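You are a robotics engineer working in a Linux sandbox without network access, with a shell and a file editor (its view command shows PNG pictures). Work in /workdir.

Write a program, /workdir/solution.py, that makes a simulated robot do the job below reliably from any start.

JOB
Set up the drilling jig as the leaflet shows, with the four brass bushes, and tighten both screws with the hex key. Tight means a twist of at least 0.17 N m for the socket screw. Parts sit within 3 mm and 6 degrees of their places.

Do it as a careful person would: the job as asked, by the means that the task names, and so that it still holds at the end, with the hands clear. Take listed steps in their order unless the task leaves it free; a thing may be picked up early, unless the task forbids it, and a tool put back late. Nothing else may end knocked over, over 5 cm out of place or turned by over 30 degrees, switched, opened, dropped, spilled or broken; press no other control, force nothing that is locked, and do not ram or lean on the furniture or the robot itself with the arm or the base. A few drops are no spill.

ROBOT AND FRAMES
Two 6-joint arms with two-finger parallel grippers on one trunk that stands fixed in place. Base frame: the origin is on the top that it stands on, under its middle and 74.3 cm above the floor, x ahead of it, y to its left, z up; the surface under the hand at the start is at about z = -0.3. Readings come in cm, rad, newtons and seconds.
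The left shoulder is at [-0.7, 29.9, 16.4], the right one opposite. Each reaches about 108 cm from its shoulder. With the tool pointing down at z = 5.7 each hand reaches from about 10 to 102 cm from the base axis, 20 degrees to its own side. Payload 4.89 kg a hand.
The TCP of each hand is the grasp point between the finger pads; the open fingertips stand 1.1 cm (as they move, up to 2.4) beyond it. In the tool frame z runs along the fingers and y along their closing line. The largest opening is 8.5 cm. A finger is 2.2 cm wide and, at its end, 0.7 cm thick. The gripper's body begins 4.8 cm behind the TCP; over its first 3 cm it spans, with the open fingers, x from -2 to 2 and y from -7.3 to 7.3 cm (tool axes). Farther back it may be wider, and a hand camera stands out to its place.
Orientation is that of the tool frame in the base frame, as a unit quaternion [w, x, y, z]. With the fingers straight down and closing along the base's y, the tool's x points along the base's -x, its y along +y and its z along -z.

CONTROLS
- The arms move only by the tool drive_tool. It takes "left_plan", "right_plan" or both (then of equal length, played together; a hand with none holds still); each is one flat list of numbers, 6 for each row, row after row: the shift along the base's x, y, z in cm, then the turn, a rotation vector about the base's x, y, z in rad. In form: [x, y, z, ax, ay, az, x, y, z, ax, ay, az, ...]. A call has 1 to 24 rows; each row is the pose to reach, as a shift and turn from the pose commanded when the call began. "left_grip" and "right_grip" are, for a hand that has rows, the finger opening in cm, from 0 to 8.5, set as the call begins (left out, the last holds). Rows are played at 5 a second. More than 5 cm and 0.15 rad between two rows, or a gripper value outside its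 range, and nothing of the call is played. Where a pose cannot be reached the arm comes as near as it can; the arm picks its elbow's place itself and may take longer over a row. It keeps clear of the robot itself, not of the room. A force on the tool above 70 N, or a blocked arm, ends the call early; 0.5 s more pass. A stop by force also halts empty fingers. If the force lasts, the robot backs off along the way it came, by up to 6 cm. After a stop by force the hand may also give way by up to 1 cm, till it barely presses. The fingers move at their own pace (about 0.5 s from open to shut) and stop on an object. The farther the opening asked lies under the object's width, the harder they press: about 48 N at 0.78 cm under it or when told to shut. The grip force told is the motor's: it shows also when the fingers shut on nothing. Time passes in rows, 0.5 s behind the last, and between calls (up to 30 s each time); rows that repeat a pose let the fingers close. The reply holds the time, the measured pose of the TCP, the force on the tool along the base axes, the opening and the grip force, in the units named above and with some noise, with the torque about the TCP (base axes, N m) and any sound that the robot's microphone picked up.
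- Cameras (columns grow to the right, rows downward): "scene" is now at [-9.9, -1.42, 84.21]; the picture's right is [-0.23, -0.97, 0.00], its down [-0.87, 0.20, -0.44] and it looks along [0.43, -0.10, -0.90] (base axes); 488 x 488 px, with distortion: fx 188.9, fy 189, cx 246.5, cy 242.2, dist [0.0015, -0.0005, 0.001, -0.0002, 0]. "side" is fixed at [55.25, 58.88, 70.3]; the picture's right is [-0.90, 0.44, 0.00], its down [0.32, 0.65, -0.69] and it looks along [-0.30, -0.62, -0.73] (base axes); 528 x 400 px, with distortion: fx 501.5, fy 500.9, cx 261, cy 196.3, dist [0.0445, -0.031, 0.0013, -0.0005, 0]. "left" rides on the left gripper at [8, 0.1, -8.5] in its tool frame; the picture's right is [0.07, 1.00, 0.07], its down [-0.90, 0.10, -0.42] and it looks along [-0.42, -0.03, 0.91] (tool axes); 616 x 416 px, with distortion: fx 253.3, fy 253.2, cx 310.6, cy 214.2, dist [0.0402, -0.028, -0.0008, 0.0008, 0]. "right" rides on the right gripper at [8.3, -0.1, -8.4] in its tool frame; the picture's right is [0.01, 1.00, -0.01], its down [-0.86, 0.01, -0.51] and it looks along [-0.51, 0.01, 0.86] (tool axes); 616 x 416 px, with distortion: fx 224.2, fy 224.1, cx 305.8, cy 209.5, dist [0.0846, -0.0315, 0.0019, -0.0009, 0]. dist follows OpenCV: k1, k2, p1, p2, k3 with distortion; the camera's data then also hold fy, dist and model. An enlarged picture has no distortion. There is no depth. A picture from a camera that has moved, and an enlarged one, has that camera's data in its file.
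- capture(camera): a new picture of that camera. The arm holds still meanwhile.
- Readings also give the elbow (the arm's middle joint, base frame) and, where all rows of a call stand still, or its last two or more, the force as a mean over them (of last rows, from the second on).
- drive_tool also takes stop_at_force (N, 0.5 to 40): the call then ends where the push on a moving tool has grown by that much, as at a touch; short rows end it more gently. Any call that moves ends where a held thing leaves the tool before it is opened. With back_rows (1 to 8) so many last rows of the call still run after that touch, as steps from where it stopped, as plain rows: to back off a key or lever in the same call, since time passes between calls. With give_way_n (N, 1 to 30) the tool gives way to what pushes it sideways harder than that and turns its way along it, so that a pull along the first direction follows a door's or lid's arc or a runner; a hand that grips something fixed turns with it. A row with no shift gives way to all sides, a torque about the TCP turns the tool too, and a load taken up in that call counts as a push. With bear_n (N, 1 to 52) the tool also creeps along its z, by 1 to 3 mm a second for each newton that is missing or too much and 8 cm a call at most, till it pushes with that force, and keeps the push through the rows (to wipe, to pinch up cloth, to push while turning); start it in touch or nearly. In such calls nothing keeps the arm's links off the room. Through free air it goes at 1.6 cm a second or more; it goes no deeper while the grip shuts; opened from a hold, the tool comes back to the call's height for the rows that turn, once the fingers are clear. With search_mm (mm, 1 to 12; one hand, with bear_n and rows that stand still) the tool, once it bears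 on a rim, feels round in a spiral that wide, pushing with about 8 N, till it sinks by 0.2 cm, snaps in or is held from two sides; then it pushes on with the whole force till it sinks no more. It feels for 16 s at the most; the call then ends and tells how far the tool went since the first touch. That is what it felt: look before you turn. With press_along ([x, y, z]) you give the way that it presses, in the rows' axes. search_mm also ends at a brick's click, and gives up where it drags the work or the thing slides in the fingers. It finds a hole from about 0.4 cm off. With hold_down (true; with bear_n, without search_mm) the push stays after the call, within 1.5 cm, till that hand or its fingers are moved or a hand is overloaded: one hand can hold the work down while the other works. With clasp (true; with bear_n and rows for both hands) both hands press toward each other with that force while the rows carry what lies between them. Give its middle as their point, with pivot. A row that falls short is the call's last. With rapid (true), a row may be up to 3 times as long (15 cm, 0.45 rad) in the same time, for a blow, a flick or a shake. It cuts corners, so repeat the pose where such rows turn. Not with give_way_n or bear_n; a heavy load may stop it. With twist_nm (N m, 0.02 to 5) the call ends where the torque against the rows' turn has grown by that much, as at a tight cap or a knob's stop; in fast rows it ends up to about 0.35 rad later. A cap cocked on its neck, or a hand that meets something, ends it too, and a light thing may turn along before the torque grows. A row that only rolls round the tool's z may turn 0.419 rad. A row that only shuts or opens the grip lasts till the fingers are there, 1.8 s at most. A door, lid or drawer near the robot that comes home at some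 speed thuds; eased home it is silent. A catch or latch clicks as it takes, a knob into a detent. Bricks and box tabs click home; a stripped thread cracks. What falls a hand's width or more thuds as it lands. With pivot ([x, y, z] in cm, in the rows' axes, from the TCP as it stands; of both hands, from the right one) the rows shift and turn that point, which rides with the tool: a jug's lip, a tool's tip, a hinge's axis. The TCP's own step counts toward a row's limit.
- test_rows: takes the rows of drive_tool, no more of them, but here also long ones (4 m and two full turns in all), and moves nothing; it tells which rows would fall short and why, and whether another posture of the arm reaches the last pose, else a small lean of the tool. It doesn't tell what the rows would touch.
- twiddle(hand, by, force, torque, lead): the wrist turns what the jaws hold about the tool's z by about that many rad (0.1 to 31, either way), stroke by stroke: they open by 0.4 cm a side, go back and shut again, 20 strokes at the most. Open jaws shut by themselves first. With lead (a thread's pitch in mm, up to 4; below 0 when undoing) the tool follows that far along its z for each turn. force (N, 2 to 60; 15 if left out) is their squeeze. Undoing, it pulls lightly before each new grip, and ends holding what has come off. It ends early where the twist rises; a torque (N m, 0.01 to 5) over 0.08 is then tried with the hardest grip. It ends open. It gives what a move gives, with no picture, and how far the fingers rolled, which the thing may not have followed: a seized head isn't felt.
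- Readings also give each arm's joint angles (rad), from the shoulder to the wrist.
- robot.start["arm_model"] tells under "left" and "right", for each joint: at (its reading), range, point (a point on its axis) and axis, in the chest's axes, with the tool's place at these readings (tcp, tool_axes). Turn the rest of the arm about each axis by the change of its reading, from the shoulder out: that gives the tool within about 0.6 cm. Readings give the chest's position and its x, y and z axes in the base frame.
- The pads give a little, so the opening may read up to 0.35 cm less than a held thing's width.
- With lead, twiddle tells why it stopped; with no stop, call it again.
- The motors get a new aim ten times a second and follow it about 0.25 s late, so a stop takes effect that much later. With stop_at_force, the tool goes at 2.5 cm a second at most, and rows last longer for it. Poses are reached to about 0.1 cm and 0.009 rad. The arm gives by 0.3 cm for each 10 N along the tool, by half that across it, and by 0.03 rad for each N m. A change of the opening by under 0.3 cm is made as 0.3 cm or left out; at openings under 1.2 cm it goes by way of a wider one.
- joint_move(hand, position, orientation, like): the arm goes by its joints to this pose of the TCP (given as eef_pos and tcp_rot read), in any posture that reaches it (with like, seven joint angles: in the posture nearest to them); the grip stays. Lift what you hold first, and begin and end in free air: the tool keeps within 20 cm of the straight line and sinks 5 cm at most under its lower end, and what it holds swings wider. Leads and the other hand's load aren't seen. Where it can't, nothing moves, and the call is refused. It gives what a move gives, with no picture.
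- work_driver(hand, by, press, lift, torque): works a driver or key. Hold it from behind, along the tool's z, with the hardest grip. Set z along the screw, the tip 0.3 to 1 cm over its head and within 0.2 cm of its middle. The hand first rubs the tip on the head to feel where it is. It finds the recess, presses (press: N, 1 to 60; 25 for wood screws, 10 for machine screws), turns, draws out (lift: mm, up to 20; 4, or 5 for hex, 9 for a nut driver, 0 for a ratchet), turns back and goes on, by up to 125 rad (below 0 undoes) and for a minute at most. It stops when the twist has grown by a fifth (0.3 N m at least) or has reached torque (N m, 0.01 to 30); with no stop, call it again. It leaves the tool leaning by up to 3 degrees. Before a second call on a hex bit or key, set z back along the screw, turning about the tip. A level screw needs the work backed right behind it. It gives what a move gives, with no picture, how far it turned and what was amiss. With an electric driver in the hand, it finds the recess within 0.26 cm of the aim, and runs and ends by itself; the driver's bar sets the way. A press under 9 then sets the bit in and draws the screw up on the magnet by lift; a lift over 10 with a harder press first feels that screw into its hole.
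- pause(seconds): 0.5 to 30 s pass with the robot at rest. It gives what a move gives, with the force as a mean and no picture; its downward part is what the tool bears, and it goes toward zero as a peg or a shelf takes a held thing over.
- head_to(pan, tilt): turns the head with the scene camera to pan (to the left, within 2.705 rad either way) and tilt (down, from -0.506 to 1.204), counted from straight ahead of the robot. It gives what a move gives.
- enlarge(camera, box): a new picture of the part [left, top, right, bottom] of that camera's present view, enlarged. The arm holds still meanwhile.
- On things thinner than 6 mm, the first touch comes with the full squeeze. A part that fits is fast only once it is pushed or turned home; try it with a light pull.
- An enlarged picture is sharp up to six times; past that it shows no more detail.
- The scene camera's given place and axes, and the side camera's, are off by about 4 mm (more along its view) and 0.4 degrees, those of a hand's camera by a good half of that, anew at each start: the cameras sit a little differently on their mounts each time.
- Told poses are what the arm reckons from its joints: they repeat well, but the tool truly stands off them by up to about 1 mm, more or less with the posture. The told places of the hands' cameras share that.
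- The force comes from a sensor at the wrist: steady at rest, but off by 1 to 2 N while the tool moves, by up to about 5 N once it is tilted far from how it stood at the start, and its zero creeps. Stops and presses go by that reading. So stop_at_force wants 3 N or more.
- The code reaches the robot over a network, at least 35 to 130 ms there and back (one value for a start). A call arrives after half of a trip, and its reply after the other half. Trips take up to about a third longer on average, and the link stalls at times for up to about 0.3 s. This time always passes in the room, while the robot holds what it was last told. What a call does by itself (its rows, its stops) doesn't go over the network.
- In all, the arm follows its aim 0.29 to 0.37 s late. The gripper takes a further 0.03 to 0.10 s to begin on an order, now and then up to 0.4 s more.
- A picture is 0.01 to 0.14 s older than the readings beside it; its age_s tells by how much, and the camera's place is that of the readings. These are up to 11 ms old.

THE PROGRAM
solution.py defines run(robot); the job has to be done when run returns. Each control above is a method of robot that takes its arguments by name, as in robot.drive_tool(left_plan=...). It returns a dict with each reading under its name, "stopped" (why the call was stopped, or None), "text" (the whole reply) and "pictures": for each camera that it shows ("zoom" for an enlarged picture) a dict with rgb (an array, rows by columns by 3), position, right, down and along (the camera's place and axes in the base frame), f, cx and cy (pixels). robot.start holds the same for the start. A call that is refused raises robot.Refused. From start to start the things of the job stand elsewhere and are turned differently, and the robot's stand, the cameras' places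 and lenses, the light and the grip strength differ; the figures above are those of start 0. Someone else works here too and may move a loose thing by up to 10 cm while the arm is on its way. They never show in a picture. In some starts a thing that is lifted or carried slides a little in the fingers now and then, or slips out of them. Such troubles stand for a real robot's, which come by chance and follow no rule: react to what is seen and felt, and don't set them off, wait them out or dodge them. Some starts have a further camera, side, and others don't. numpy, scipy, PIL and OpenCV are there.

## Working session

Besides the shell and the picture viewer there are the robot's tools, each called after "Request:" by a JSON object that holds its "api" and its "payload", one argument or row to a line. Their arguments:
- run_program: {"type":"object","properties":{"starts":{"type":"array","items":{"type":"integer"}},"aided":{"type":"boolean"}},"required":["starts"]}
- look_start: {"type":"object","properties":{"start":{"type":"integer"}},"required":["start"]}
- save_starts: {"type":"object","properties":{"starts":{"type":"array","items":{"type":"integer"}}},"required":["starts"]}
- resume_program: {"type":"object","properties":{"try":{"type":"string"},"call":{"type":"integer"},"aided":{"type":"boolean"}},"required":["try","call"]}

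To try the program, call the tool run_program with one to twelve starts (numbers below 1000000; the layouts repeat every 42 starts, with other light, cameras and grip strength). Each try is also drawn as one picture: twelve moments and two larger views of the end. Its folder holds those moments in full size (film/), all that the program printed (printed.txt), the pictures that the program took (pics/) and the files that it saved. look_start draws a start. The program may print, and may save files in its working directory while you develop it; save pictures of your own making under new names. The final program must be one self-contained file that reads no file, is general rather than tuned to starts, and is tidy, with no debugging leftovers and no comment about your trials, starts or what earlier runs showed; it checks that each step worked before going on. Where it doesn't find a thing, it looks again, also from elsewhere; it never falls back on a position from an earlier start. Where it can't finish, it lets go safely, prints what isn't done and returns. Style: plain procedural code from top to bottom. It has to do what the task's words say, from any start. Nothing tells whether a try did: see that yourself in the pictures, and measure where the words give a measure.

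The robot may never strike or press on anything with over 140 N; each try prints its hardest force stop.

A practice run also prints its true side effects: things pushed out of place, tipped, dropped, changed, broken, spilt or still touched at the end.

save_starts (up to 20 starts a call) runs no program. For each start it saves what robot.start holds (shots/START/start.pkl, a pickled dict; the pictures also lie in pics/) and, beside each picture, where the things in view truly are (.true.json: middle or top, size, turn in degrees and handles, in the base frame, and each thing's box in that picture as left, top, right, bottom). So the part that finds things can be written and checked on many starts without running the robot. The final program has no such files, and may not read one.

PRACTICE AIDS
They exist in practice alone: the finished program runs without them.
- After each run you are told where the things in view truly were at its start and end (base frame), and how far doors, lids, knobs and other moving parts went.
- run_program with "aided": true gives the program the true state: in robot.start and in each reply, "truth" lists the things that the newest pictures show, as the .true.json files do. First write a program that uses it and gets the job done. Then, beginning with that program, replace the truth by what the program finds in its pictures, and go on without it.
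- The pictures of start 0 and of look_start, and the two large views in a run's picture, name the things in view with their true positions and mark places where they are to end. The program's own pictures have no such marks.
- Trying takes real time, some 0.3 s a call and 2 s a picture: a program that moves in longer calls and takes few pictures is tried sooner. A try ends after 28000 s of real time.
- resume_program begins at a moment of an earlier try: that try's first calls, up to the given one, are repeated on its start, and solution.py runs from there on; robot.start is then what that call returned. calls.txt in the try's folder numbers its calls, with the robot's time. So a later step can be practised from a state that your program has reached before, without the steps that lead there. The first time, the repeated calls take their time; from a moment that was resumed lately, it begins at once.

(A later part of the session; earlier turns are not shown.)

```bash
cd /workdir && cat src/e_*.py src/f_*.py
```

```text
# ---------------------------------------------------------------- finding things in pictures

# How a thing can lie on a flat top, the usual way first: the height of its middle, and its turn.
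RESTS = {"jig": [(JIG_TOP, 0 * X)], "holder": [(2.0, 0 * X)], "leaflet": [(0.0, 0 * X)], "plate": [(0.6, 0 * X)],
         "fence": [(0.7, 0 * X), (1.6, np.pi / 2 * X)], "stop": [(0.8, 0 * X), (1.1, np.pi / 2 * Y)],
         "screw": [(0.51, 1.47 * Y)], "key": [(0.65, 1.5 * X)],
         "bush": [(0.8, np.pi / 2 * Y), (1.15, 0 * X), (1.15, np.pi * Y)]}


def merit(thing):
    return thing.match * min(thing.seen + 0.5, 1)


def certain(thing):
    return merit(thing) > {"screw": 0.55, "key": 0.6, "bush": 0.7}.get(thing.kind, 0.8)


def right_colour(thing, view):
    """Checks the colour inside the outline; a loose screw has to be greyer than the table on both sides."""
    inside = thing_balls(thing)
    if thing.kind == "screw" and not thing.seat:
        side = unit(np.cross(thing.T[:3, 2], thing.T[:3, 3] - view.eye))
        tone = sample(view.tone, project(view.lens, view.T, inside[:, None, :3] + np.outer([-0.9, -0.2, -0.1, 0, 0.1, 0.2, 0.9], side)))
        grey = tone[..., 2] - tone[..., 0]
        return np.median(grey[:, 1:-1].mean(1, keepdims=True) - grey[:, [0, -1]], 0).min() > 0.03
    inside = inside[inside[:, 3] == inside[0, 3], :3]
    points = np.vstack([inside + 0.55 * side for side in (X, -X, Y, -Y)])
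    red, green, blue = np.median(sample(view.tone, project(view.lens, view.T, points)), 0)
    if thing.kind == "bush": log("    colour", np.array([red - blue, green - blue, red - np.median(view.tone[..., 0])]))
    return {"plate": blue - red > 0.15, "stop": red - green > 0.3, "fence": abs(red - blue) < 0.35,
            "key": green - blue > 0.35, "bush": red - blue > 0.3 and green - blue > 0.2}.get(thing.kind, True)


def credible(thing, view):
    return merit(thing) > {"screw": 0.35, "key": 0.4, "bush": 0.5, "holder": 0.5}.get(thing.kind, 0.6) and right_colour(thing, view)


def matches(model, view, centre, half, screens, count=4, size_play=0.0, yaws=None):
    """The poses at which a resting model fits a picture, the best first."""
    shape = SHAPES[model.kind]
    if yaws is None:
        yaws = np.arange(0, 2 * np.pi, min(2 * shape.step / max(solid.half.max() for solid in shape.solids), 0.2))
    found = [fit(new_thing(model.kind, T, model.scale), [view], [0.5, 0.5, 0.05, 0, 0, 0.08], screens, reach=1.5 * shape.step, size_play=size_play)
             for T in likely_places(model, view, centre, half, screens, count, yaws)]
    return sorted(found, key=merit, reverse=True)


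def resting(kind, scale, level, way=0):
    height, turn = RESTS[kind][way]
    return new_thing(kind, pose((level + height * scale) * UP, turn), scale)


def apart(things, spacing):
    """Keeps, of things that lie closer together than the spacing, only the first."""
    kept = []
    for thing in things:
        if all(norm(thing.T[:3, 3] - other.T[:3, 3]) > spacing for other in kept):
            kept.append(thing)
    return kept


def seated(kind, seat):
    thing = new_thing(kind, seat_pose(seat), seat.support.scale)
    thing.seat = seat
    return thing


def fit_freely(thing, view, screens):
    """Fits a thing that may lean on something."""
    for reach in (0.9, 0.4):
        thing = fit(thing, [view], [0.5, 0.5, 0.8, 0.15, 0.15, 0.1], screens, reach=reach)
    return thing


def find_on_table(world, kind, view, centre, half, spare=()):
    """Things of this kind that lie on the table as usual within the given part of a picture, the likeliest first."""
    count = (8 if kind in ("holder", "screw") else 4) * (2 if max(half) > 30 else 1)
    found = matches(resting(kind, world.scale, world.floor), view, centre, half, solids_around(world, *spare), count)
    found = [thing for thing in found if credible(thing, view)]
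    if kind == "holder":
        found.sort(key=lambda holder: not right_colour(seated("key", *seats_on(holder, "key")), view))
    return apart(found, 2.5)


def find_in_seat(world, kind, view, seat, spare=()):
    play = [0.12, 0.12, 0.08, 0, 0, 0 if kind in ("screw", "bush") else 0.2 if kind == "key" else 0.01]
    found = fit(seated(kind, seat), [view], play, solids_around(world, *spare), reach=0.25)
    found.seat = seat
    return found


def find(world, kind, view, centre, half, spare=()):
    """The likeliest thing of this kind in part of a picture, however it lies and on whatever; None if there is none."""
    found = find_on_table(world, kind, view, centre, half, spare)[:1]
    if kind != "holder" and not (found and certain(found[0])):
        screens = solids_around(world, *spare)
        near = [t for t in world.things if t.kind in ("jig", "holder", "plate") and t not in spare and norm(t.T[:3, 3] - centre) < max(half) + 14]
        tops = [(world.floor, centre, half)] + [(t.T[2, 3] + solids_of(t)[0].half[2], t.T[:3, 3], (11, 11)) for t in near]
        for (level, middle, size), way in itertools.product(tops, range(len(RESTS[kind]))):
            guesses = matches(resting(kind, world.scale, level, way), view, middle, size, screens)
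            feet = np.array([(*guess.T[:2, 3], level) for guess in guesses])
            borne = (level == world.floor) | (np.abs(np.min([distance(solid, feet) for solid in screens], 0)) < 0.2)
            found += list(itertools.compress(guesses, borne))
            if kind not in ("screw", "bush"):
                found += [thing for thing in (fit_freely(guess, view, screens) for guess in guesses[:2]) if merit(thing) > merit(guesses[0]) + 0.1]
        found += [find_in_seat(world, kind, view, seat, spare) for t in near for seat in seats_on(t, kind) if not occupant(world, seat)]
    return max((thing for thing in found if credible(thing, view)), key=lambda thing: merit(thing) + 0.15 * bool(thing.seat), default=None)


def table_edge(world, views, heading):
    """A wall along the clearest straight change of colour, looking from the jig in the given direction."""
    best = 0, None
    for turn in np.arange(-0.2, 0.21, 0.02):
        frame = world.jig.T @ pose(-JIG_TOP * UP, (heading + turn) * UP)
        grid = apply(frame, grid_over((55, 0), (32, 45), 0.5)[:, ::4])
        jumps, counts = 0, 20
        for view in views:
            tone = sample(view.tone, project(view.lens, view.T, grid))
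            seen = in_sight(view, grid.reshape(-1, 3), solids_around(world), 2).reshape(grid.shape[:2]) & (grid[..., 0] > -5)
            seen = seen[3:] & seen[:-3]
            jumps = jumps + (np.clip(tone[3:] - tone[:-3], -0.15, 0.15) * seen[..., None]).sum(1)
            counts = counts + seen.sum(1)
        score = norm(jumps - 0.7 * jumps.mean(1, keepdims=True), axis=1) / counts
        spans = apply(inv(frame), grid[:-3, 0])[:, 0] + 0.75
        score[spans < apply(inv(frame), [item.T[:3, 3] for item in world.things + FEET])[:, 0].max() + 4] = 0
        if score.max() >= best[0]:
            best = score.max(), frame @ pose((spans[score.argmax()] + 50) * X)
    return Solid(best[1], np.array([50, 300, 300]), False, 0.0)


def clutter(world, view):
    """Boxes round whatever else stands on the table."""
    grid = grid_over((30, world.jig.T[1, 3]), (32, 110), 0.5)
    slope = np.hypot(*(norm(s, axis=2) for s in view.slopes))
    points = grid.reshape(-1, 3)
    open_table = in_sight(view, points, solids_around(world) + BASE_PLATES, 2) & (np.min([distance(s, points) for s in world.room], 0) > 3)
    marks = (sample(slope, project(view.lens, view.T, grid)) > 0.11) & open_table.reshape(grid.shape[:2])
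    marks = cv2.morphologyEx(marks.astype("u1"), cv2.MORPH_CLOSE, np.ones((9, 9)))
    boxes = []
    for contour in cv2.findContours(marks, cv2.RETR_EXTERNAL, cv2.CHAIN_APPROX_SIMPLE)[0]:
        (j, i), (width, length), angle = cv2.minAreaRect(contour)
        if cv2.contourArea(contour) > 200:
            boxes.append(box(grid[0, 0] + (i / 2, j / 2, 0), (length / 2 + 1, width / 2 + 1, 24), -np.radians(angle) * UP))
    return boxes


# ---------------------------------------------------------------- moving

class Trouble(Exception):
    """A step did not go as expected; looking again and repeating it may help."""


def read(world, reply):
    for arm in world.arms:
        w, *xyz = reply[arm.hand + "_tcp_rot"]
        arm.T = pose(reply[arm.hand + "_eef_pos"], Rotation.from_quat([*xyz, w]).as_rotvec())
        arm.q = np.delete(reply[arm.hand + "_joint angles"], 2)
        arm.opening = min(reply[arm.hand + "_opening"], 8.5)
        arm.force = np.array(reply[arm.hand + "_contact_force"])
        if arm.held:
            arm.held.T = arm.T @ arm.grip
    return reply


def plan_for(arm, poses):
    return {arm.hand + "_plan": np.concatenate([step_between(arm.aim, T) for T in poses]).tolist()}


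def drive(world, arm, poses, **options):
    """Plays poses as rows. Rows count from the pose last commanded, so that is kept track of as the arm's aim."""
    reply = read(world, world.robot.drive_tool(**plan_for(arm, poses), **options))
    miss = step_between(poses[-1], arm.T)
    arrived = not reply["stopped"] and "bear_n" not in options and norm(miss) < 0.15
    arm.aim = stepped(poses[-1], miss / 4) if arrived else arm.T
    return reply


def straight(A, B, stride=2.0):
    step = step_between(A, B)
    count = min(int(max(norm(step[:3]) / stride, norm(step[3:]) / 0.1)) + 1, 23)
    return [stepped(A, step * k / count) for k in range(1, count + 1)]


def follow(world, arm, poses):
    for first in range(0, len(poses), 23):
        part = poses[first:first + 23]
        verdict = world.robot.test_rows(**plan_for(arm, part))["text"]
        if "fall short" in verdict:
            raise Trouble(verdict)
        reply = drive(world, arm, part + part[-1:])
        if reply["stopped"] or norm(step_between(arm.T, part[-1])) > 1:
            raise Trouble(reply["stopped"] or "the arm fell short")


def shift_to(world, arm, T):
    follow(world, arm, straight(arm.T, T))


def feel_to(world, arm, T, force=8, stride=0.5):
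    """Goes straight to a pose but stops at a touch; tells whether it got there."""
    return not drive(world, arm, straight(arm.T, T, stride), stop_at_force=force)["stopped"]


def set_fingers(world, arm, opening):
    drive(world, arm, [arm.aim] * 3, **{arm.hand + "_grip": float(np.clip(opening, 0, 8.5))})


def joint_rows(hand, waypoints):
    rows = []
    for a, b in zip(waypoints, waypoints[1:]):
        T = arm_links(hand, np.linspace(a, b, 31))[0]
        steps = np.array([step_between(A, B) for A, B in zip(T, T[1:])])
        count = int(30 * max(norm(steps[:, :3], axis=1).max() / 4, norm(steps[:, 3:], axis=1).max() / 0.125)) + 1
        rows += list(arm_links(hand, np.linspace(a, b, count + 1)[1:])[0])
    return rows


def load_balls(thing, grip):
    return thing_balls(new_thing(thing.kind, grip, thing.scale))


def tool_balls(arm):
    return np.vstack([hand_balls(arm.opening)] + ([load_balls(arm.held, arm.grip)] if arm.held else []))


def travel(world, arm, q):
    waypoints = None if np.isnan(q).any() else route(world, arm, q, tool_balls(arm))
    if waypoints is None:
        raise Trouble("no clear way for the arm")
    follow(world, arm, joint_rows(arm.hand, waypoints))


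def fold_up(world, arm):
    """Takes an arm up over its own foot, before anything is known about the room."""
    upright = np.array([arm.q[0], 0, 0.37, 0.37, np.pi / 2, arm.q[5]])
    inward = np.r_[max(arm.q[0], 0.2), upright[1:5], 0]
    folded = np.r_[max(arm.q[0], 0.7), PARKED[1:]]
    lifted = raised(arm.T, 8)
    follow(world, arm, straight(arm.T, lifted, 4) + straight(lifted, arm_links(arm.hand, upright)[0][0], 4)
           + joint_rows(arm.hand, [upright, inward, folded, PARKED]))


def park(world, *arms):
    for arm in arms:
        if np.abs(arm.q - PARKED).max() > 0.1:
            travel(world, arm, PARKED)
```

```bash
cd /workdir && cat src/g_*.py src/h_*.py
```

```text
# ---------------------------------------------------------------- looking

def scene_view(world, picture):
    robot = MAST + FEET + [solid for arm in world.arms for solid in arm_solids(arm.hand, arm.q)]
    return new_view(picture, screens=robot)


def sharp_picture(world, wide):
    """The middle of the table as one picture, put together from enlarged parts of the scene camera's view."""
    lens, size = wide.lens, np.array(wide.rgb.shape[1::-1])
    corners = np.clip(project(lens, wide.T, world.middle + [(x, y, 0) for x in (-32, 30) for y in (-58, 58)]), 0, size)
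    tile = size * max(int(np.ceil(size[0] / 6)), int(lens["f"] * size[0] / 1000)) // size[0]
    count = np.minimum(np.ceil(np.ptp(corners, axis=0) / tile - 0.3), size // tile).astype(int)
    first = np.clip((corners.min(0) + corners.max(0) - count * tile) / 2, 0, size - count * tile).astype(int)
    tiles = [[world.robot.enlarge(camera="scene", box=np.r_[first + tile * (i, j), first + tile * (i + 1, j + 1)].tolist())["pictures"]["zoom"]
              for i in range(count[0])] for j in range(count[1])]
    return dict(tiles[0][0], rgb=np.vstack([np.hstack([part["rgb"] for part in row]) for row in tiles]))


def hand_view(world, arm, centre=None, radius=99):
    """A picture from a hand's camera, enlarged round the given place."""
    size = np.array(arm.lens["rgb"].shape[1::-1])
    camera = arm.T @ arm.camera
    share = 1 if centre is None else max(2 * radius * arm.lens["f"] / max(apply(inv(camera), centre)[2], 5) / size[1], 1 / 5)
    if share > 0.9:
        picture = world.robot.capture(camera=arm.hand)["pictures"][arm.hand]
    else:
        corner = np.clip(project(arm.lens, camera, centre) - share * size / 2, 0, (1 - share) * size)
        picture = world.robot.enlarge(camera=arm.hand, box=np.r_[corner, corner + share * size].astype(int).tolist())["pictures"]["zoom"]
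    return new_view(picture, arm.mount, finger_solids(arm) + MAST + FEET)


def viewpoints(world, arm, targets, span, lean=0.5):
    """Clear postures in which the hand's camera faces a target from about the given distance, and its poses there."""
    turns = Rotation.from_euler("zxy", world.random.uniform(-1, 1, (len(targets), 3)) * [np.pi, lean, lean] + [0, 0, np.pi])
    poses = np.tile(np.eye(4), (len(targets), 1, 1))
    poses[:, :3, :3] = turns.as_matrix()
    poses[:, :3, 3] = targets - turns.apply(apply(arm.camera, np.outer(span * world.random.uniform(1, 1.3, len(targets)), (0, -0.1, 1))))
    q = joints_for(arm.hand, poses)
    clear = clearance(world, arm, q, tool_balls(arm)) > 3
    return q[clear], poses[clear] @ arm.camera


def good_viewpoints(world, arm, thing, span):
    q, cameras = viewpoints(world, arm, np.tile(thing.T[:3, 3], (500, 1)), span)
    points = thing_balls(thing)[:, :3]
    points = points[::len(points) // 20 + 1] + 0.7 * UP
    screens = solids_around(world, thing) + MAST + FEET
    screens = [solid for solid in screens if distance(solid, thing.T[:3, 3]) < span]
    shown = np.array([1 - hidden(points, camera[:3, 3], screens).mean() for camera in cameras[:120]])
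    good = np.flatnonzero(shown > max(0.8 * shown.max(initial=0), 0.3))
    return q[good], cameras[good]


def calibrate(world, arm):
    """Finds how the hand's camera sits on its mount by looking at one large thing from near and far and all sides.

    The first time, this also gives the size of the parts and the height of the table.
    """
    large = [thing for thing in world.things if thing.kind in ("jig", "plate", "fence", "holder")]
    for thing in sorted(large, key=lambda thing: (not (thing.kind == "plate" and thing.seat), thing is not world.jig)):
        stations = [good_viewpoints(world, arm, thing, span) for span in (32, 16)]
        if min(len(q) for q, _ in stations) >= 8:
            break
    else:
        raise Trouble(f"the {arm.hand} hand reaches nothing to check its camera on")
    first = not any(other.calibrated for other in world.arms)
    screens, views = solids_around(world, thing), []
    arm.mount = np.eye(4)
    for q, cameras in stations * 4:
        change = norm(cameras[:, None, :3, :3] - [view.T[:3, :3] for view in views or [arm]], axis=(2, 3))
        travel(world, arm, q[np.argmax(change.min(1) - 3 * np.maximum(change[:, -1] - 1.3, 0))])
        views.append(hand_view(world, arm, thing.T[:3, 3], 12))
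        if len(views) == 1:
            model = resting(thing.kind, world.scale, thing.T[2, 3] - RESTS[thing.kind][0][0] * world.scale)
            found = matches(model, views[0], thing.T[:3, 3], (11, 11), screens, size_play=0.03)[0]
            found.scale = world.scale
        found = fit(found, views, [0.5, 0.5, 0.4 if first else 0.05, 0, 0, 0.03], screens, reach=0.5, size_play=0.02 * first, mount_play=1)
        arm.mount = arm.mount @ found.mount
        for view in views:
            view.T = view.T @ found.mount
            view.eye = view.T[:3, 3]
    log("   cal", brief(found), "%.4f" % found.scale, step_between(np.eye(4), arm.mount) * [1, 1, 1, 57, 57, 57])
    if found.match < 0.5:
        raise Trouble(f"the {arm.hand} camera's pictures don't agree")
    thing.T, arm.calibrated = found.T, True
    if first:
        floor = found.T[2, 3] - RESTS[thing.kind][0][0] * found.scale
        for other in world.things:
            if other.kind != "leaflet":
                other.T, other.scale = other.T if other is thing else raised(other.T, floor - world.floor), found.scale
        world.scale, world.floor = found.scale, floor


def make_ready(world, arm):
    park(world, *(other for other in world.arms if other is not arm))
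    world.arms.sort(key=lambda other: other is not arm)
    if not arm.calibrated:
        calibrate(world, arm)


def look_at(world, thing, span=20):
    """Brings a hand's camera to where it sees the thing well, and tells which arm that is."""
    for arm in world.arms:
        q, _ = good_viewpoints(world, arm, thing, span)
        if len(q) >= 3:
            make_ready(world, arm)
            travel(world, arm, q[np.argmin(norm((q - arm.q) * JOINT_LEVERS, axis=1))])
            return arm
    raise Trouble(f"no hand can look at the {thing.kind}")


def move_thing(world, thing, T):
    thing.T = T
    for other in world.things:
        if other.seat and other.seat.support is thing and thing.kind == "holder":
            other.T = seat_pose(other.seat)


def add_thing(world, thing):
    world.things.append(thing)
    if thing.kind == "holder" and not any(other.kind == "key" for other in world.things):
        world.things.append(seated("key", *seats_on(thing, "key")))
    return thing


def forget(world, thing):
    world.last_seen[thing.kind] = thing.T[:3, 3]
    world.things = [other for other in world.things if other is not thing and not (other.seat and other.seat.support is thing)]


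def refresh(world, view, things):
    """Checks in a picture that loose things are still where they were, and follows those that have been moved."""
    for thing in things:
        found = fit(thing, [view], [0.3, 0.3, 0.03, 0, 0, 0.05], solids_around(world, thing), reach=0.25)
        if found.seen < 0.45 or norm(thing.T[:3, 3] - view.eye) > 38:
            continue
        if not (certain(found) and credible(found, view)):
            options = [found, find(world, thing.kind, view, thing.T[:3, 3], (12, 12), [thing])]
            found = max((option for option in options if option and credible(option, view)), key=merit, default=None)
        if found:
            twin = SHAPES[thing.kind].turns == 2 and found.T[:3, 0] @ thing.T[:3, 0] < 0
            move_thing(world, thing, found.T @ spin(np.pi * twin))
            thing.seat = found.seat
        else:
            forget(world, thing)


def loose_things(world, *kinds):
    held = [arm.held for arm in world.arms]
    return [t for t in world.things if t.kind not in ("jig", "leaflet") and not t.seat and t not in held and (not kinds or t.kind in kinds)]


def search_by_hand(world, kind, looks):
    """Goes over the table with the hands' cameras, first where the scene camera can't see."""
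    cells = grid_over(world.middle, (34, 66), 3).reshape(-1, 3) + (world.floor + 0.5) * UP
    screens = solids_around(world) + MAST + FEET + world.room
    cells = cells[np.min([distance(solid, cells) for solid in screens], 0) > 1]
    behind_leaflet = hidden(cells, world.overview.eye, [s for t in world.things if t.kind == "leaflet" for s in solids_of(t)])
    unseen = ~in_sight(world.overview, cells, solids_around(world), 1.5) & ~behind_leaflet
    doubt = np.where(unseen, 1, 0.06) * np.exp(-(norm(cells - world.jig.T[:3, 3], axis=1) / 55) ** 4)
    if kind in world.last_seen:
        doubt += 5 * np.exp(-(norm((cells - world.last_seen.pop(kind))[:, :2], axis=1) / 12) ** 2)
    for _ in range(looks):
        options = []
        for rank, arm in enumerate(world.arms):
            q, cameras = viewpoints(world, arm, world.random.choice(cells, 200, p=doubt / doubt.sum()), 30)
            for posture, camera in zip(q[:25], cameras):
                pixels = project(arm.lens, camera, cells)
                shown = np.all(np.abs(pixels - (arm.lens["cx"], arm.lens["cy"] - 0.1 * arm.lens["f"])) < np.array([0.55, 0.33]) * arm.lens["f"], 1)
                shown[shown] = ~hidden(cells[shown], camera[:3, 3], screens, 0.5) & (norm(cells[shown] - camera[:3, 3], axis=1) < 45)
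                options.append((doubt[shown].sum() / (1 + rank), arm, posture, shown))
        _, arm, posture, shown = max(options, key=lambda option: option[0])
        make_ready(world, arm)
        travel(world, arm, posture)
        view = hand_view(world, arm, apply(arm.T @ arm.camera, (0, -3, 30)), 14 if kind in ("screw", "bush", "stop") else 99)
        found = find(world, kind, view, cells[shown].mean(0), (26, 26))
        if found:
            return found
        doubt[shown] *= 0.03
    raise Trouble(f"no {kind} is to be seen")


def survey(world):
    """Finds the leaflets, the jig, the loose things and the walls with the scene camera."""
    at_start = scene_view(world, world.robot.start["pictures"]["scene"])
    for arm in world.arms:
        fold_up(world, arm)
    wide = scene_view(world, world.robot.capture(camera="scene")["pictures"]["scene"])
    world.middle = np.array([28, wide.eye[1] - wide.T[1, 2] * wide.eye[2] / wide.T[2, 2], 0])
    boards = [board for scale in (0.98, 1.04, 1.1) for board in
              matches(resting("leaflet", scale, world.floor), wide, world.middle + (28, 25, 0), (25, 85), [], 4, 0.03, np.arange(-2.2, -0.9, 0.06))]
    world.things = apart([board for board in sorted(boards, key=merit, reverse=True) if merit(board) > 0.7], 30)
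    world.overview = scene_view(world, sharp_picture(world, wide))
    world.jig = max((jig for scale in (0.945, 1, 1.055) for jig in
                     matches(resting("jig", scale, world.floor), world.overview, world.middle, (24, 48), solids_around(world), 4, 0.03)), key=merit)
    if not credible(world.jig, world.overview):
        raise Trouble("the jig is not to be seen")
    world.scale = world.jig.scale
    world.things.append(world.jig)
    for kind, count in (("holder", 1), ("plate", 1), ("fence", 1), ("stop", 1), ("screw", 2)):
        for thing in (find_on_table(world, kind, world.overview, world.middle, (32, 64))
                      or (kind != "screw") * find_on_table(world, kind, at_start, world.middle, (32, 64)))[:count]:
            add_thing(world, thing)
    world.room = [table_edge(world, [wide, at_start], heading) for heading in (0, np.pi / 2)]
    world.room += clutter(world, wide)


# ---------------------------------------------------------------- planning grasps

# point: what comes between the pads. reach: how far below it the fingers go. cost: how much worse than the best grip.
Grip = namedtuple("Grip", "point axis width reach cost")

ALL_ROUND = [apply(spin(a), Y) for a in np.arange(6) * np.pi / 6]
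GRIPS = {
    "fence": [Grip(x * X, Y, 3.2, 0.42, abs(x) / 3) for x in range(-8, 9, 2)],
    "plate": [Grip(x * X, Y, 5.6, 0.38, abs(x) / 3) for x in range(-6, 7, 2)],
    "stop": [Grip(y * Y, X, 2.2, 0.5, abs(y) / 3) for y in (0, -1.4, 1.4)] + [Grip(0 * X, Y, 5.6, 0.5, 0.6)],
    "screw": [Grip(1.7 * UP, axis, 1.3, 0.5, 0) for axis in ALL_ROUND],
    "bush": [Grip(0.7 * UP, axis, 1.6, 0.45, 0) for axis in ALL_ROUND],
    "key": [Grip(4.6 * UP, Y, 2.0, 2.2, 0)],
}

# Further grips, for things that have fallen into a corner or lean on something.
RESCUE_GRIPS = {
    "fence": [Grip(x * X, Y, 3.2, -0.15, 1) for x in (-8, -4, 0, 4, 8)]
             + [Grip(x * X + y * Y, UP, 1.4, 0.6, abs(x) / 6) for x in (-9, -4, 0, 4, 9) for y in (-1, 1)],
    "plate": [Grip(x * X, Y, 5.6, -0.15, 1) for x in (-7, -3, 0, 3, 7)]
             + [Grip(x * X + y * Y, UP, 1.2, 0.7, abs(x) / 6) for x in (-7, -4, 0, 4, 7) for y in (-2.1, 0, 2.1)],
    "stop": [Grip(0 * X, X, 2.2, -0.2, 1), Grip(0 * X, Y, 5.6, -0.2, 1)] + [Grip(y * Y, UP, 1.6, 0.4, 1) for y in (-2, 0, 2)],
    "screw": [Grip(z * UP, axis, 0.8, 0.3, 1) for z in (-1.6, -0.7) for axis in ALL_ROUND],
    "bush": [Grip(0 * UP, UP, 2.3, 0.3, 1)],
    "key": [Grip(4.6 * UP, X, 7.2, 0.6, 1), Grip(0.5 * UP, X, 0.66, 0.3, 2)],
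}


def grasps(thing, grip, tilts, up):
    """Tool poses that take a thing by this grip, leaning from up by each of the tilts about the closing line."""
    poses = []
    for y in np.outer((1, -1), thing.T[:3, :3] @ grip.axis):
        for tilt in tilts if abs(y[2]) < 0.9 else ():
            z = apply(pose(turn=tilt * y), unit((y @ up) * y - up))
            x = np.cross(y, z)
            reach = grip.reach * thing.scale
            from_edge = min(1.1, 0.5 * reach / (abs(np.sin(tilt)) + 1e-6))
            from_tip = (reach - from_edge * abs(np.sin(tilt))) / np.cos(tilt)
            T = pose(apply(thing.T, grip.point * thing.scale) + np.sign(x[2]) * (1.1 - from_edge) * x
                     - (fingertip(grip.width * thing.scale) - from_tip) * z)
            T[:3, :3] = np.c_[x, y, z]
            poses.append(T)
    return np.reshape(poses, (-1, 4, 4))


def backed(T, share=1.0):
    """The poses from which the tool comes in to, and leaves, the given ones."""
    T = np.array(T)
    T[..., :3, 3] += share * (2 * UP - 5.5 * T[..., :3, 2])
    return T


def seatings(kind, seat):
    """All the poses in which a thing sits properly in a seat; on the table, also those from which it tips into them."""
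    count = 24 if kind in ("screw", "bush") or seat.support.kind == "screw" else 1
    turns = [spin(2 * np.pi * k / count) for k in range(count)] + [pose(turn=np.pi * axis) for axis in (X, Y, UP) if kind in ("fence", "stop")]
    if seat.support.kind == "table" and kind in ("fence", "plate", "stop"):
        half = SHAPES[kind].solids[0].half
        turns += [pose(np.median(half) * abs(np.sin(lean)) * UP, lean * np.eye(3)[half.argmax()]) @ T for lean in (-0.8, 0.8) for T in turns]
    return seat_pose(seat) @ np.array(turns)


def letting_go(thing, seat):
    """Where the fingers let go: they would meet the plate before a screw is down, so it slides the last of the way."""
    early = 0.6 if seat.support.kind == "table" else 1.3 * (thing.kind == "screw")
    return Seat(seat.support, tuple(seat.place + early * seat.support.T[2, :3]), max(seat.depth - early, 0))


def pose_costs(world, arm, thing, poses, opening, rise):
    """How awkward it is to work with the fingers at each of these poses; infinite where it can't be done."""
    balls = hand_balls(opening)
    q = joints_for(arm.hand, poses)
    gap = np.where(poses[:, 2, 2] < -0.34, clearance(world, arm, q, balls, [thing], True), -9)
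    for way, close in ((backed(poses, 0.2), True), (backed(poses), False), (raised(poses, rise + 4), False)):
        open_ = gap > 0
        gap[open_] = np.minimum(gap[open_], clearance(world, arm, joints_for(arm.hand, way[open_]), balls, [thing], close))
    near_limit = np.maximum(0.3 - np.minimum(q - JOINT_LOW, JOINT_HIGH - q), 0).sum(1)
    return np.where(gap > 0, 4 * np.exp(-np.abs(gap) / 0.7) + 3 * near_limit + 1.2 * np.arccos(np.clip(-poses[:, 2, 2], -1, 1)) ** 2, np.inf)


def best_seating(world, arm, thing, held, width, seat):
    """The cheapest way to bring a thing, held in the given way, into a seat: its cost and the tool's pose."""
    poses = seatings(thing.kind, seat) @ inv(held)
    costs = pose_costs(world, arm, thing, poses, width + 0.6, seat.depth)
    above = clearance(world, arm, joints_for(arm.hand, raised(poses, seat.depth + 4)), load_balls(thing, held), [thing])
    costs[above < 0.3] = np.inf
    return costs.min(), poses[costs.argmin()]


def grasp_options(world, thing, grips, tilts, up):
    options = []
    for rank, arm in enumerate(world.arms):
        for grip, room in itertools.product(grips, (1.4, 0.6)):
            poses = grasps(thing, grip, tilts, up)
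            width = grip.width * thing.scale
            opening = min(width + room, 8.5)
            costs = pose_costs(world, arm, thing, poses, opening, thing.seat.depth if thing.seat else 0)
            costs += grip.cost + 0.8 * rank + 0.3 / room + 0.5 * np.abs(poses[:, 2, :2]).sum(1) + 0.05 * world.random.random(len(poses))
            options += [SimpleNamespace(cost=cost, arm=arm, held=inv(T) @ thing.T, width=width, opening=opening)
                        for cost, T in zip(costs, poses) if np.isfinite(cost)]
    return sorted(options, key=lambda option: option.cost)


def choose_grasp(world, thing, seats):
    """The arm and grasp with which a thing can best be taken and brought to the seats; None if there is none."""
    if thing.kind in ("screw", "bush"):
        thing.T = thing.T @ spin(np.arctan2(-thing.T[2, 1], 1e-6 - thing.T[2, 0]))
    driving = seats[0].support.kind == "screw"
    tilts, up = ([0], thing.T[:3, 2]) if driving else (np.arange(-8, 9) * 0.15, UP)
    best, best_cost = None, np.inf
    for grips in (GRIPS[thing.kind], RESCUE_GRIPS[thing.kind]):
        for option in grasp_options(world, thing, grips, tilts, up):
            if option.cost + 0.4 * len(seats) > best_cost:
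                break
            option.total = option.cost + 1.5 * sum(best_seating(world, option.arm, thing, option.held, option.width, seat)[0] for seat in seats)
            if option.total < best_cost:
                best, best_cost = option, option.total
        if best_cost < 4 or seats[0].support.kind not in ("table", "holder"):
            break
    return best


def extent(thing):
    return norm(thing_balls(thing)[:, :3] - thing.T[:3, 3], axis=1).max() + 1.5


def free_stands(world, thing):
    return [seat for holder in loose_things(world, "holder") for seat in seats_on(holder, thing.kind) if not occupant(world, seat)]


def table_seats(world, thing, ways):
    """Free places on the table where a thing can be laid down in the given ways, the best first."""
    cells = grid_over((34, world.jig.T[1, 3]), (18, 40), 3).reshape(-1, 3) + world.floor * UP
    solids = solids_around(world, thing) + MAST + FEET + BASE_PLATES + world.room
    room = np.min([distance(solid, cells) for solid in solids], 0) - extent(thing)
    stretch = np.min([np.abs(norm(cells - SHOULDER * MIRROR[arm.hand], axis=1) - 55) + 10 * rank for rank, arm in enumerate(world.arms)], 0)
    order = np.argsort(stretch / 4 - np.minimum(room, 11))
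    spots = [new_thing("table", pose(cell), 1) for cell in cells[order][(room > 0)[order] & in_sight(world.overview, cells[order], solids)]]
    return [Seat(new_thing("table", spot.T @ spin(yaw) @ resting(thing.kind, thing.scale, 0, way).T, 1), (0, 0, 0), 0)
            for spot in apart(spots, 10)[:4] for way in ways for yaw in np.arange(8) * np.pi / 4]


def halfway_seat(world, thing, seats, to_beat):
    """A place to which a thing can be brought, and from which it can be grasped well."""
    actual, best = (thing.T, thing.seat), None
    for spot in free_stands(world, thing) + table_seats(world, thing, [0]):
        thing.T, thing.seat = seat_pose(spot), spot
        onward = choose_grasp(world, thing, seats)
        thing.T, thing.seat = actual
        there = onward and onward.total < to_beat and choose_grasp(world, thing, [letting_go(thing, spot)])
        if there and there.total + onward.total < to_beat:
            best, to_beat = spot, there.total + onward.total
            if to_beat < there.cost + 3:
                break
    return best
```

```bash
cd /workdir && cat src/i_*.py src/z_*.py; cat dev.py exp/e7.py ed.py lib.py
```

```text
# ---------------------------------------------------------------- picking and placing

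def inspect(world, arm, thing):
    """Looks at a thing and its neighbours from where the hand is, and corrects their poses."""
    refresh(world, hand_view(world, arm), [other for other in loose_things(world) if norm(other.T[:3, 3] - thing.T[:3, 3]) < 20])
    if thing in world.things:
        view, screens = hand_view(world, arm, thing.T[:3, 3], extent(thing) + 1), solids_around(world, thing)
        guesses = [thing] + [new_thing("screw", stepped(thing.T, np.r_[0 * UP, np.pi * UP]), thing.scale)] * (thing.kind == "screw")
        play = [0.3, 0.3, 0.05, 0, 0, 0 if thing.kind == "bush" and thing.seat else 0.1]
        found = max((fit(guess, [view], play, screens, reach=reach) for guess in guesses for reach in (0.15, 0.3, 0.5)), key=merit)
        if thing.kind not in ("screw", "bush"):
            leaning = fit_freely(found, view, screens)
            found = leaning if merit(leaning) > merit(found) + 0.1 else found
        log("    inspect", brief(found))
        if credible(found, view):
            thing.T = found.T
            return
        forget(world, thing)
    raise Trouble(f"the {thing.kind} is not where it was seen")


def measure_grip(world, arm, view=None):
    """Sees how the thing lies in the fingers."""
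    thing = arm.held
    if arm.opening < 0.3:
        raise Trouble(f"the {thing.kind} is not in the fingers")
    view = view or hand_view(world, arm, thing.T[:3, 3], extent(thing))
    frame = arm.T @ pose((fingertip(arm.opening) - 0.5) * UP)
    best = None
    for slide, turn in itertools.product((0, 0.35, 0.7, -0.35), (0, 0.12, -0.12, 0.25, -0.25)):
        guess = new_thing(thing.kind, raised(frame @ pose(turn=turn * Y) @ inv(frame) @ thing.T, -slide), thing.scale)
        found = fit(guess, [view], [0.1, 0.05, 0.1, 0.01, 0.05, 0.01], solids_around(world, thing), frame, reach=0.25)
        if not best or found.match > best.match + 0.04:
            best = found
        if best.match > (0.6 if thing.kind in ("screw", "key") else 0.75):
            break
    if best.match < 0.3:
        raise Trouble(f"the {thing.kind} lies badly in the fingers")
    thing.T, arm.grip = best.T, inv(arm.T) @ best.T
    return best


def pick(world, thing, seats):
    """Takes a thing so that it can be brought to the seats, and tells which arm holds it."""
    for _ in range(4):
        plan = choose_grasp(world, thing, seats)
        if not plan:
            raise Trouble(f"there is no way to grasp the {thing.kind}")
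        arm = plan.arm
        make_ready(world, arm)
        set_fingers(world, arm, plan.opening)
        travel(world, arm, joints_for(arm.hand, backed(thing.T @ inv(plan.held)))[0])
        inspect(world, arm, thing)
        tool = thing.T @ inv(plan.held)
        off = step_between(arm.T, backed(tool))
        if norm(off[:3]) < 2 and norm(off[3:]) < 0.3 and pose_costs(world, arm, thing, tool[None], plan.opening, 0)[0] < plan.cost + 0.5:
            break
    else:
        raise Trouble(f"the {thing.kind} does not lie still")
    shift_to(world, arm, backed(tool, 0.45))
    arrived = feel_to(world, arm, tool, 6, 0.3)
    if norm(arm.T[:3, 3] - tool[:3, 3]) > 0.35:
        raise Trouble(f"the fingers met something beside the {thing.kind}")
    if arrived and thing.kind == "screw":
        feel_to(world, arm, raised(tool, -0.35), 4, 0.08)
        log("    deeper", arm.T[2, 3] - tool[2, 3])
    set_fingers(world, arm, 0)
    if abs(arm.opening - plan.width + 0.1) > 0.3:
        set_fingers(world, arm, plan.opening)
        raise Trouble(f"the fingers missed the {thing.kind}")
    rise = thing.seat.depth if thing.seat else 0
    arm.held, arm.grip, thing.seat = thing, inv(arm.T) @ thing.T, None
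    if not feel_to(world, arm, raised(arm.aim, rise + 4), 40):
        raise Trouble(f"the {thing.kind} did not come up")
    measure_grip(world, arm)
    return arm


def aligned(thing, seat):
    """The pose in the seat that is nearest to how a thing is turned now."""
    poses = seatings(thing.kind, seat)
    T = poses[np.argmax((poses[:, :3, :3] * thing.T[:3, :3]).sum((1, 2)))]
    return T @ spin(step_between(T, thing.T)[5]) if len(poses) > 4 else T


def carry_to(world, arm, seat):
    """Brings the held thing well above a seat, and gives the tool's pose for setting it in."""
    cost, tool = best_seating(world, arm, arm.held, arm.grip, arm.opening, seat)
    if np.isinf(cost):
        raise Trouble(f"the {arm.held.kind} can't be brought to its place as it is held")
    if norm(step_between(arm.T, tool)[[0, 1, 3, 4, 5]]) > 0.6:
        travel(world, arm, joints_for(arm.hand, raised(tool, seat.depth + 4))[0])
    return tool


def line_up(world, arm, seat):
    """Brings the held thing just above a seat, seeing both in one picture."""
    thing, support = arm.held, seat.support
    carry_to(world, arm, seat)
    measure_grip(world, arm)
    for gap in (1.5, 0.4, 0.4, 0.4):
        shift_to(world, arm, raised(aligned(thing, seat), seat.depth + gap) @ inv(arm.grip))
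        view = hand_view(world, arm, seat_pose(seat)[:3, 3] + (seat.depth - 5 * (thing.kind == "key")) * UP, 3 if thing.kind == "key" else extent(thing) + 1)
        measure_grip(world, arm, view)
        found = fit(support, [view], [0.15, 0.15, 0.08, 0, 0, 0.01], solids_around(world, support), reach=0.3)
        if found.match < 0.4:
            raise Trouble(f"the {support.kind} is not where it was seen")
        move_thing(world, support, found.T)
        off = step_between(thing.T, aligned(thing, seat))
        log("   off", off * [1, 1, 1, 57, 57, 57], brief(found))
        if gap < 1 and norm(off[:2]) < 0.12 and norm(off[3:]) < 0.025:
            break
    shift_to(world, arm, raised(aligned(thing, seat), seat.depth + 0.3) @ inv(arm.grip))


def lower(world, arm, seat):
    """Slides the held thing down into its seat, feeling for the way in where it catches; tells whether it is down."""
    thing, bottom = arm.held, seat_pose(seat)[2, 3]
    feel_to(world, arm, raised(aligned(thing, seat), -0.4) @ inv(arm.grip), 6, 0.2)
    for _ in range(3):
        gap = thing.T[2, 3] - bottom
        log("   gap", gap)
        if gap < 0.2:
            break
        drive(world, arm, [arm.aim] * 5, bear_n=12, search_mm=3, press_along=[0, 0, -1])
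        feel_to(world, arm, raised(arm.T, min(bottom - 0.4 - thing.T[2, 3], 0)), 10, 0.2)
        if thing.T[2, 3] - bottom > gap - 0.15:
            break
    log("   gap end", thing.T[2, 3] - bottom)
    return thing.T[2, 3] - bottom < 0.3


def release(world, arm):
    arm.held = None
    set_fingers(world, arm, arm.opening + 0.65)
    shift_to(world, arm, backed(arm.T))


def confirm(world, arm, thing, seat):
    """Looks whether a thing sits in its seat."""
    view = hand_view(world, arm, seat_pose(seat)[:3, 3], extent(thing) + 2)
    found = find_in_seat(world, thing.kind, view, seat, [thing])
    off = step_between(seat_pose(seat), found.T)
    log("   confirm", brief(found), off)
    if not credible(found, view) or abs(off[2]) > 0.25:
        forget(world, thing)
        raise Trouble(f"the {thing.kind} is not seen in its place")
    thing.T, thing.seat = found.T, seat


def put(world, arm, seat):
    """Sets the held thing into a seat or down on the table, and lets go."""
    thing = arm.held
    if seat.support.kind == "table":
        feel_to(world, arm, raised(carry_to(world, arm, letting_go(thing, seat)), -1.3), 5, 0.25)
        return release(world, arm)
    for _ in range(3):
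        line_up(world, arm, letting_go(thing, seat))
        if lower(world, arm, letting_go(thing, seat)):
            release(world, arm)
            return confirm(world, arm, thing, seat)
        feel_to(world, arm, raised(arm.T, seat_pose(seat)[2, 3] + seat.depth + 3 - thing.T[2, 3]), 40)
    raise Trouble(f"the {thing.kind} does not go in")


def fetch(world, thing, seats):
    """Picks a thing up; if it lies awkwardly, it is first put somewhere better."""
    seats = [letting_go(thing, seat) for seat in seats]
    plan = choose_grasp(world, thing, seats)
    if not plan or plan.total > 4 + len(seats):
        inspect(world, look_at(world, thing), thing)
        plan = choose_grasp(world, thing, seats)
    if not plan or plan.total > 4 + len(seats):
        spot = halfway_seat(world, thing, seats, plan.total - 1.5 if plan else np.inf)
        if spot:
            put(world, pick(world, thing, [letting_go(thing, spot)]), spot)
    return pick(world, thing, seats)


# ---------------------------------------------------------------- the job

def take_stock(world, holder):
    """Sees what the holder's seats have in them, and tells the brass bushes from the others."""
    arm = look_at(world, holder, 24)
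    refresh(world, hand_view(world, arm), [holder])
    if holder not in world.things:
        raise Trouble("the holder is not where it was seen")
    view = hand_view(world, arm, holder.T[:3, 3] + 2 * UP, 11)
    refresh(world, view, [holder])
    for kind in ("key", "bush"):
        for seat in seats_on(holder, kind):
            found = find_in_seat(world, kind, view, seat)
            log("   stock", brief(found))
            if not occupant(world, seat) and merit(found) > 0.45 and (kind == "bush" or right_colour(found, view)):
                found.kind = kind if right_colour(found, view) else "other bush"
                world.things.append(found)


def spare_things(world, kind):
    return [thing for thing in world.things if thing.kind == kind and (not thing.seat or thing.seat.support.kind == "holder")]


def locate(world, kind):
    """A thing of this kind that has not been built in yet, or else the one that a search turns up."""
    if kind in world.last_seen:
        with contextlib.suppress(Trouble):
            return add_thing(world, search_by_hand(world, kind, 5))
    for _ in range(2 * (kind in ("bush", "key"))):
        if not spare_things(world, kind):
            take_stock(world, locate(world, "holder"))
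    known = spare_things(world, kind)
    return min(known, key=lambda thing: bool(thing.seat)) if known else add_thing(world, search_by_hand(world, kind, 14))


def free_hand(world):
    """Leaves the working hand empty and in free air; what it still holds goes back to its stand or on the table."""
    arm = world.arms[0]
    drive(world, arm, [arm.T])
    if arm.held and arm.opening < 0.3:
        forget(world, arm.held)
        arm.held = None
    if clearance(world, arm, arm.q[None], tool_balls(arm))[0] < 1.5:
        feel_to(world, arm, raised(arm.T, 5) if arm.held else backed(arm.T), 25)
    if arm.held:
        spots = free_stands(world, arm.held) + table_seats(world, arm.held, range(len(RESTS[arm.held.kind])))
        put(world, arm, next((s for s in spots if best_seating(world, arm, arm.held, arm.grip, arm.opening, s)[0] < 5), spots[0]))


def persist(world, step, *arguments):
    """Repeats a step of the job till it works."""
    for attempt in range(8):
        try:
            if attempt:
                free_hand(world)
            return step(world, *arguments)
        except (Trouble, world.robot.Refused) as trouble:
            last = str(trouble)
            log("TROUBLE", last)
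    raise Trouble(last)


def install(world, kind, seat):
    while not occupant(world, seat):
        thing = locate(world, kind)
        if thing in spare_things(world, kind):
            put(world, fetch(world, thing, [seat]), seat)
    return occupant(world, seat)


def new_world(robot):
    arms = [SimpleNamespace(hand=hand, lens=robot.start["pictures"][hand], mount=np.eye(4), calibrated=False, held=None) for hand in HANDS]
    world = SimpleNamespace(robot=robot, arms=arms, things=[], room=[], floor=-0.4, scale=1.0, last_seen={}, random=np.random.default_rng(0))
    read(world, robot.start)
    for arm in arms:
        arm.aim, arm.camera = arm.T, inv(arm.T) @ camera_pose(arm.lens)
    return world


# ======== development wrapper (not part of the final program)
import pickle, time, traceback
np.set_printoptions(suppress=True,precision=2,linewidth=220)
G=globals(); NPIC=[0]; CALLS=[0]; W=[None]
def brief(a):
    if isinstance(a,SimpleNamespace):
        if hasattr(a,'kind'): return f"<{a.kind} {a.T[:3,3]} yaw {np.degrees(np.arctan2(a.T[1,0],a.T[0,0])):.1f} tilt {np.degrees(np.arccos(np.clip(a.T[2,2],-1,1))):.1f}"+(f" m{a.match:.2f} s{a.seen:.2f}" if hasattr(a,'match') else '')+">"
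        return f'plan({a.arm.hand} {a.cost:.2f} {a.total:.2f} zin{a.held[2,:3]})' if hasattr(a,'total') else getattr(a,'hand','')
    if isinstance(a,Seat): return f"seat({a.support.kind},{seat_pose(a)[:3,3]})"
    if isinstance(a,(list,tuple)): return '['+' '.join(brief(x) for x in a[:4])+']'
    if isinstance(a,np.ndarray): return f"{a[:3,3]}z{a[:3,2]}" if a.shape==(4,4) else str(a) if a.size<8 else 'arr'
    if isinstance(a,float): return f'{a:.2f}'
    return '' if isinstance(a,dict) else str(a)[:40]
def log(*a): print(f'[{CALLS[0]}]',*a,file=open('log.txt','a'))
def traced(name):
    if name not in G: return
    f=G[name]
    def g(*a,**k):
        try: r=f(*a,**k)
        except Trouble as e: log(name,*[brief(x) for x in a],'TROUBLE',str(e)[:200]); raise
        log(name,*[brief(x) for x in a],'->',brief(r)); return r
    G[name]=g
class Spy:
    def __init__(s,r): s.r=r; s.start=r.start; s.Refused=r.Refused; s.truth=[]
    def __getattr__(s,n):
        def f(**k):
            r=getattr(s.r,n)(**k); CALLS[0]+=1
            if r.get('pictures'): NPIC[0]+=1; s.truth=r.get('truth',[])
            extra={a:b for a,b in r.items() if a not in s.start and 'stopped in' not in a and 'allow a turn' not in a and 'mean force' not in a}
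            if n in('work_driver','twiddle') or (n=='drive_tool' and (r['stopped'] or 'bear_n' in k)):
                h=k.get('hand') or ('left' if 'left_plan' in k else 'right')
                log('  *',n,{a:b for a,b in k.items() if 'plan' not in a},'t',r['t'],(r['stopped'] or '').split('; the commanded')[0].replace('the force on the tool changed by as much as was asked','touch'),extra,r[h+'_eef_pos'],'F',r[h+'_contact_force'],'M',r[h+'_torque'],r[h+'_opening'])
            return r
        return f
def overlay(view,things,name):
    im=view.rgb.copy()
    for t in things:
        p,_=outline(t,view.eye,.1)
        for u in project(view.lens,view.T,apply(t.T,p*t.scale)): cv2.circle(im,(int(round(u[0])),int(round(u[1]))),0,(0,255,0),-1)
    cv2.imwrite(f'v{CALLS[0]:03d}_{name}.png',im[...,::-1])
def save_world(world,name):
    d=dict(vars(world)); d['robot']=None; o=d.get('overview')
    if o: d['overview']=SimpleNamespace(**{k:v for k,v in vars(o).items() if k not in('tone','slopes')})
    P=pickle.Pickler(open(name+'.pkl','wb')); P.dispatch_table={Solid:lambda s:(SimpleNamespace,(),s._asdict()),Seat:lambda s:(SimpleNamespace,(),s._asdict())}; P.dump(SimpleNamespace(**d))
def load_world(robot,path):
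    w=pickle.load(open(path,'rb')); w.robot=robot; read(w,robot.start)
    for a in w.arms: a.aim=a.T
    return w
_hv=hand_view
def hand_view(world,arm,*a,**k):
    v=_hv(world,arm,*a,**k)
    pickle.dump(dict(lens=v.lens,mount=arm.mount,arm={k:getattr(arm,k) for k in('hand','T','opening')},things=[(t.kind,t.T,t.scale,t is arm.held) for t in world.things],floor=world.floor,truth=world.robot.truth),open(f'v{CALLS[0]:03d}.pkl','wb'))
    return v
_cg=choose_grasp
def choose_grasp(*a):
    r=_cg(*a)
    if traceback.extract_stack()[-2].name=='pick': log('  grasp',brief(a[1]),brief(r))
    return r
for n in 'find look_at search_by_hand forget pick measure_grip put tighten install halfway_seat free_hand'.split(): traced(n)
def run(robot):
    try: run2(robot)
    except Exception: log(traceback.format_exc()); print("CRASH")
def run2(robot):
    robot=Spy(robot); w=new_world(robot); survey(w); log('scale',w.scale,brief(w.jig))
    w.arms.sort(key=lambda arm: abs(norm(w.jig.T[:3,3]-SHOULDER*MIRROR[arm.hand])-50))
    make_ready(w,w.arms[0]); log('scale %.4f floor %.3f'%(w.scale,w.floor),brief(w.jig))
    persist(w,locate,'bush')
    for kind in ('fence','stop','plate'): plate=persist(w,install,kind,*seats_on(w.jig,kind))
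    save_world(w,f'w{CALLS[0]}')
    screws=[persist(w,install,'screw',s) for s in seats_on(plate,'screw')]
    save_world(w,f'w{CALLS[0]}')
    seats=[seats_on(s,'key')[0] for s in screws]
    arm=fetch(w,locate(w,'key'),seats)
    for seat in seats:
        line_up(w,arm,seat)
        save_world(w,f'w{CALLS[0]}'); log('tip in tool',apply(arm.grip,-5.6*w.scale*UP),arm.q)
        for k in range(3):
            r=read(w,robot.work_driver(hand=arm.hand,by=40,press=10,lift=5,torque=0.3)); arm.aim=arm.T
            hand_view(w,arm,seat.support.T[:3,3]+2*UP,3)
            if r['stopped']: break
        shift_to(w,arm,raised(arm.T,4))
    put(w,arm,free_stands(w,arm.held)[0])
    save_world(w,f'w{CALLS[0]}')
    for s in seats_on(plate,'bush'): persist(w,install,'bush',s)
def sub(p,*pairs):
    p=[f for f in __import__('glob').glob('/workdir/src/'+p+'*')+['/workdir/'+p]][0]
    s=open(p).read()
    for a,b in zip(pairs[::2],pairs[1::2]):
        assert s.count(a)==1,(p,a,s.count(a))
        s=s.replace(a,b)
    open(p,'w').write(s)
def redef(name,new):
    import glob,re
    for p in glob.glob('/workdir/src/*.py'):
        s=open(p).read(); m=re.search(r'^def '+name+r'\(.*?(\n\n\n|\Z)',s,re.S|re.M)
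        if m: open(p,'w').write(s[:m.start()]+(new.strip('\n')+('\n\n\n' if m.group(1) else '\n') if new else '')+s[m.end():]); return
    raise KeyError(name)
import glob,pickle,time,json,sys,os
for _f in sorted(glob.glob('/workdir/src/*.py')): exec(compile(open(_f).read(),_f,'exec'))
np.set_printoptions(suppress=True,precision=2,linewidth=200)
def truth(s):
    out={}
    for f in sorted(glob.glob(f'/workdir/shots/{s}/pics/*.true.json')):
        for t in json.load(open(f))['things']: out[(t['name'],*t['centre'])]=t
    return list(out.values())
def mosaic(ims,n,path='/workdir/pics/a.png'):
    h=max(i.shape[0] for i in ims); w=max(i.shape[1] for i in ims)
    M=np.zeros((h*((len(ims)+n-1)//n),w*n,3),'u1')
    for k,i in enumerate(ims): M[k//n*h:k//n*h+i.shape[0],k%n*w:k%n*w+i.shape[1]]=i
    cv2.imwrite(path,M[...,::-1])
def label(im,s):
    im=np.ascontiguousarray(im); cv2.putText(im,str(s),(3,14),0,.5,(255,255,0),1); return im
def draw(view,things,im=None,col=(0,255,0),k=1):
    im=cv2.resize(view.rgb,None,fx=k,fy=k,interpolation=cv2.INTER_CUBIC) if im is None else im
    for t in things:
        p,_=outline(t,view.eye,.08)
        for u in project(view.lens,view.T,apply(t.T,p*t.scale)): cv2.circle(im,tuple(int(round((a+.5)*k-.5)) for a in u),0,col,-1)
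    return im
def stitched(d,f=1000):
    p=d['wide'][0]; T=camera_pose(p); yc=(p['position']-p['along']*p['position'][2]/p['along'][2])[1]
    L=dict(position=p['position'],right=p['right'],down=p['down'],along=p['along'],f=f,cx=0,cy=0)
    uv=project(L,T,[[x,yc+y,0] for x in (-6,60) for y in (-62,62)]); lo,hi=np.maximum(uv.min(0),-1100),np.minimum(uv.max(0),1100); L['cx'],L['cy']=-lo; W,H=(hi-lo).astype(int)
    u,v=np.meshgrid(np.arange(W),np.arange(H)); P=apply(T,np.dstack([(u-L['cx'])/f,(v-L['cy'])/f,1+0*u]))
    im=sample(p['rgb'],project(p,T,P))
    for t in d['tiles']:
        px=project(t,camera_pose(t),P); m=in_frame(t,px); im[m]=sample(t['rgb'],px)[m]
    L['rgb']=im; return L,np.array([28,yc,0])
NAMES={'jig fence':'fence','side stop':'stop','bush plate':'plate','socket screw':'screw','bush holder':'holder','leaflet':'leaflet','hex key':'key','brass bush':'bush'}
def load(path):
    w=pickle.load(open(path,'rb')); return w
def log(*a): print(*a)
exec(open('/workdir/dev.py').read().split('def brief')[1].split('def log')[0].join(['def brief','']))
def hv(run,n):
    d=pickle.load(open(glob.glob(f'/workdir/runs/{run}*/v{n:03d}.pkl')[0],'rb')); arm=SimpleNamespace(**d['arm'])
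    v=new_view(d['lens'],d['mount'],finger_solids(arm)+MAST+FEET); v.arm=arm; v.truth=d['truth']; v.floor=d['floor']; v.mount=d['mount']
    v.things=[new_thing(*t[:3]) for t in d['things']]; v.held=[a for a,t in zip(v.things,d['things']) if t[3]]
    return v
def show(run,ns,cols=3,model=True,k=1):
    ims=[]
    for n in ns:
        v=hv(run,n); im=draw(v,[t for t in v.things if t.kind!='leaflet'] if model else []); ims.append(label(cv2.resize(im,None,fx=k,fy=k,interpolation=cv2.INTER_AREA),n))
    mosaic(ims,cols)
```

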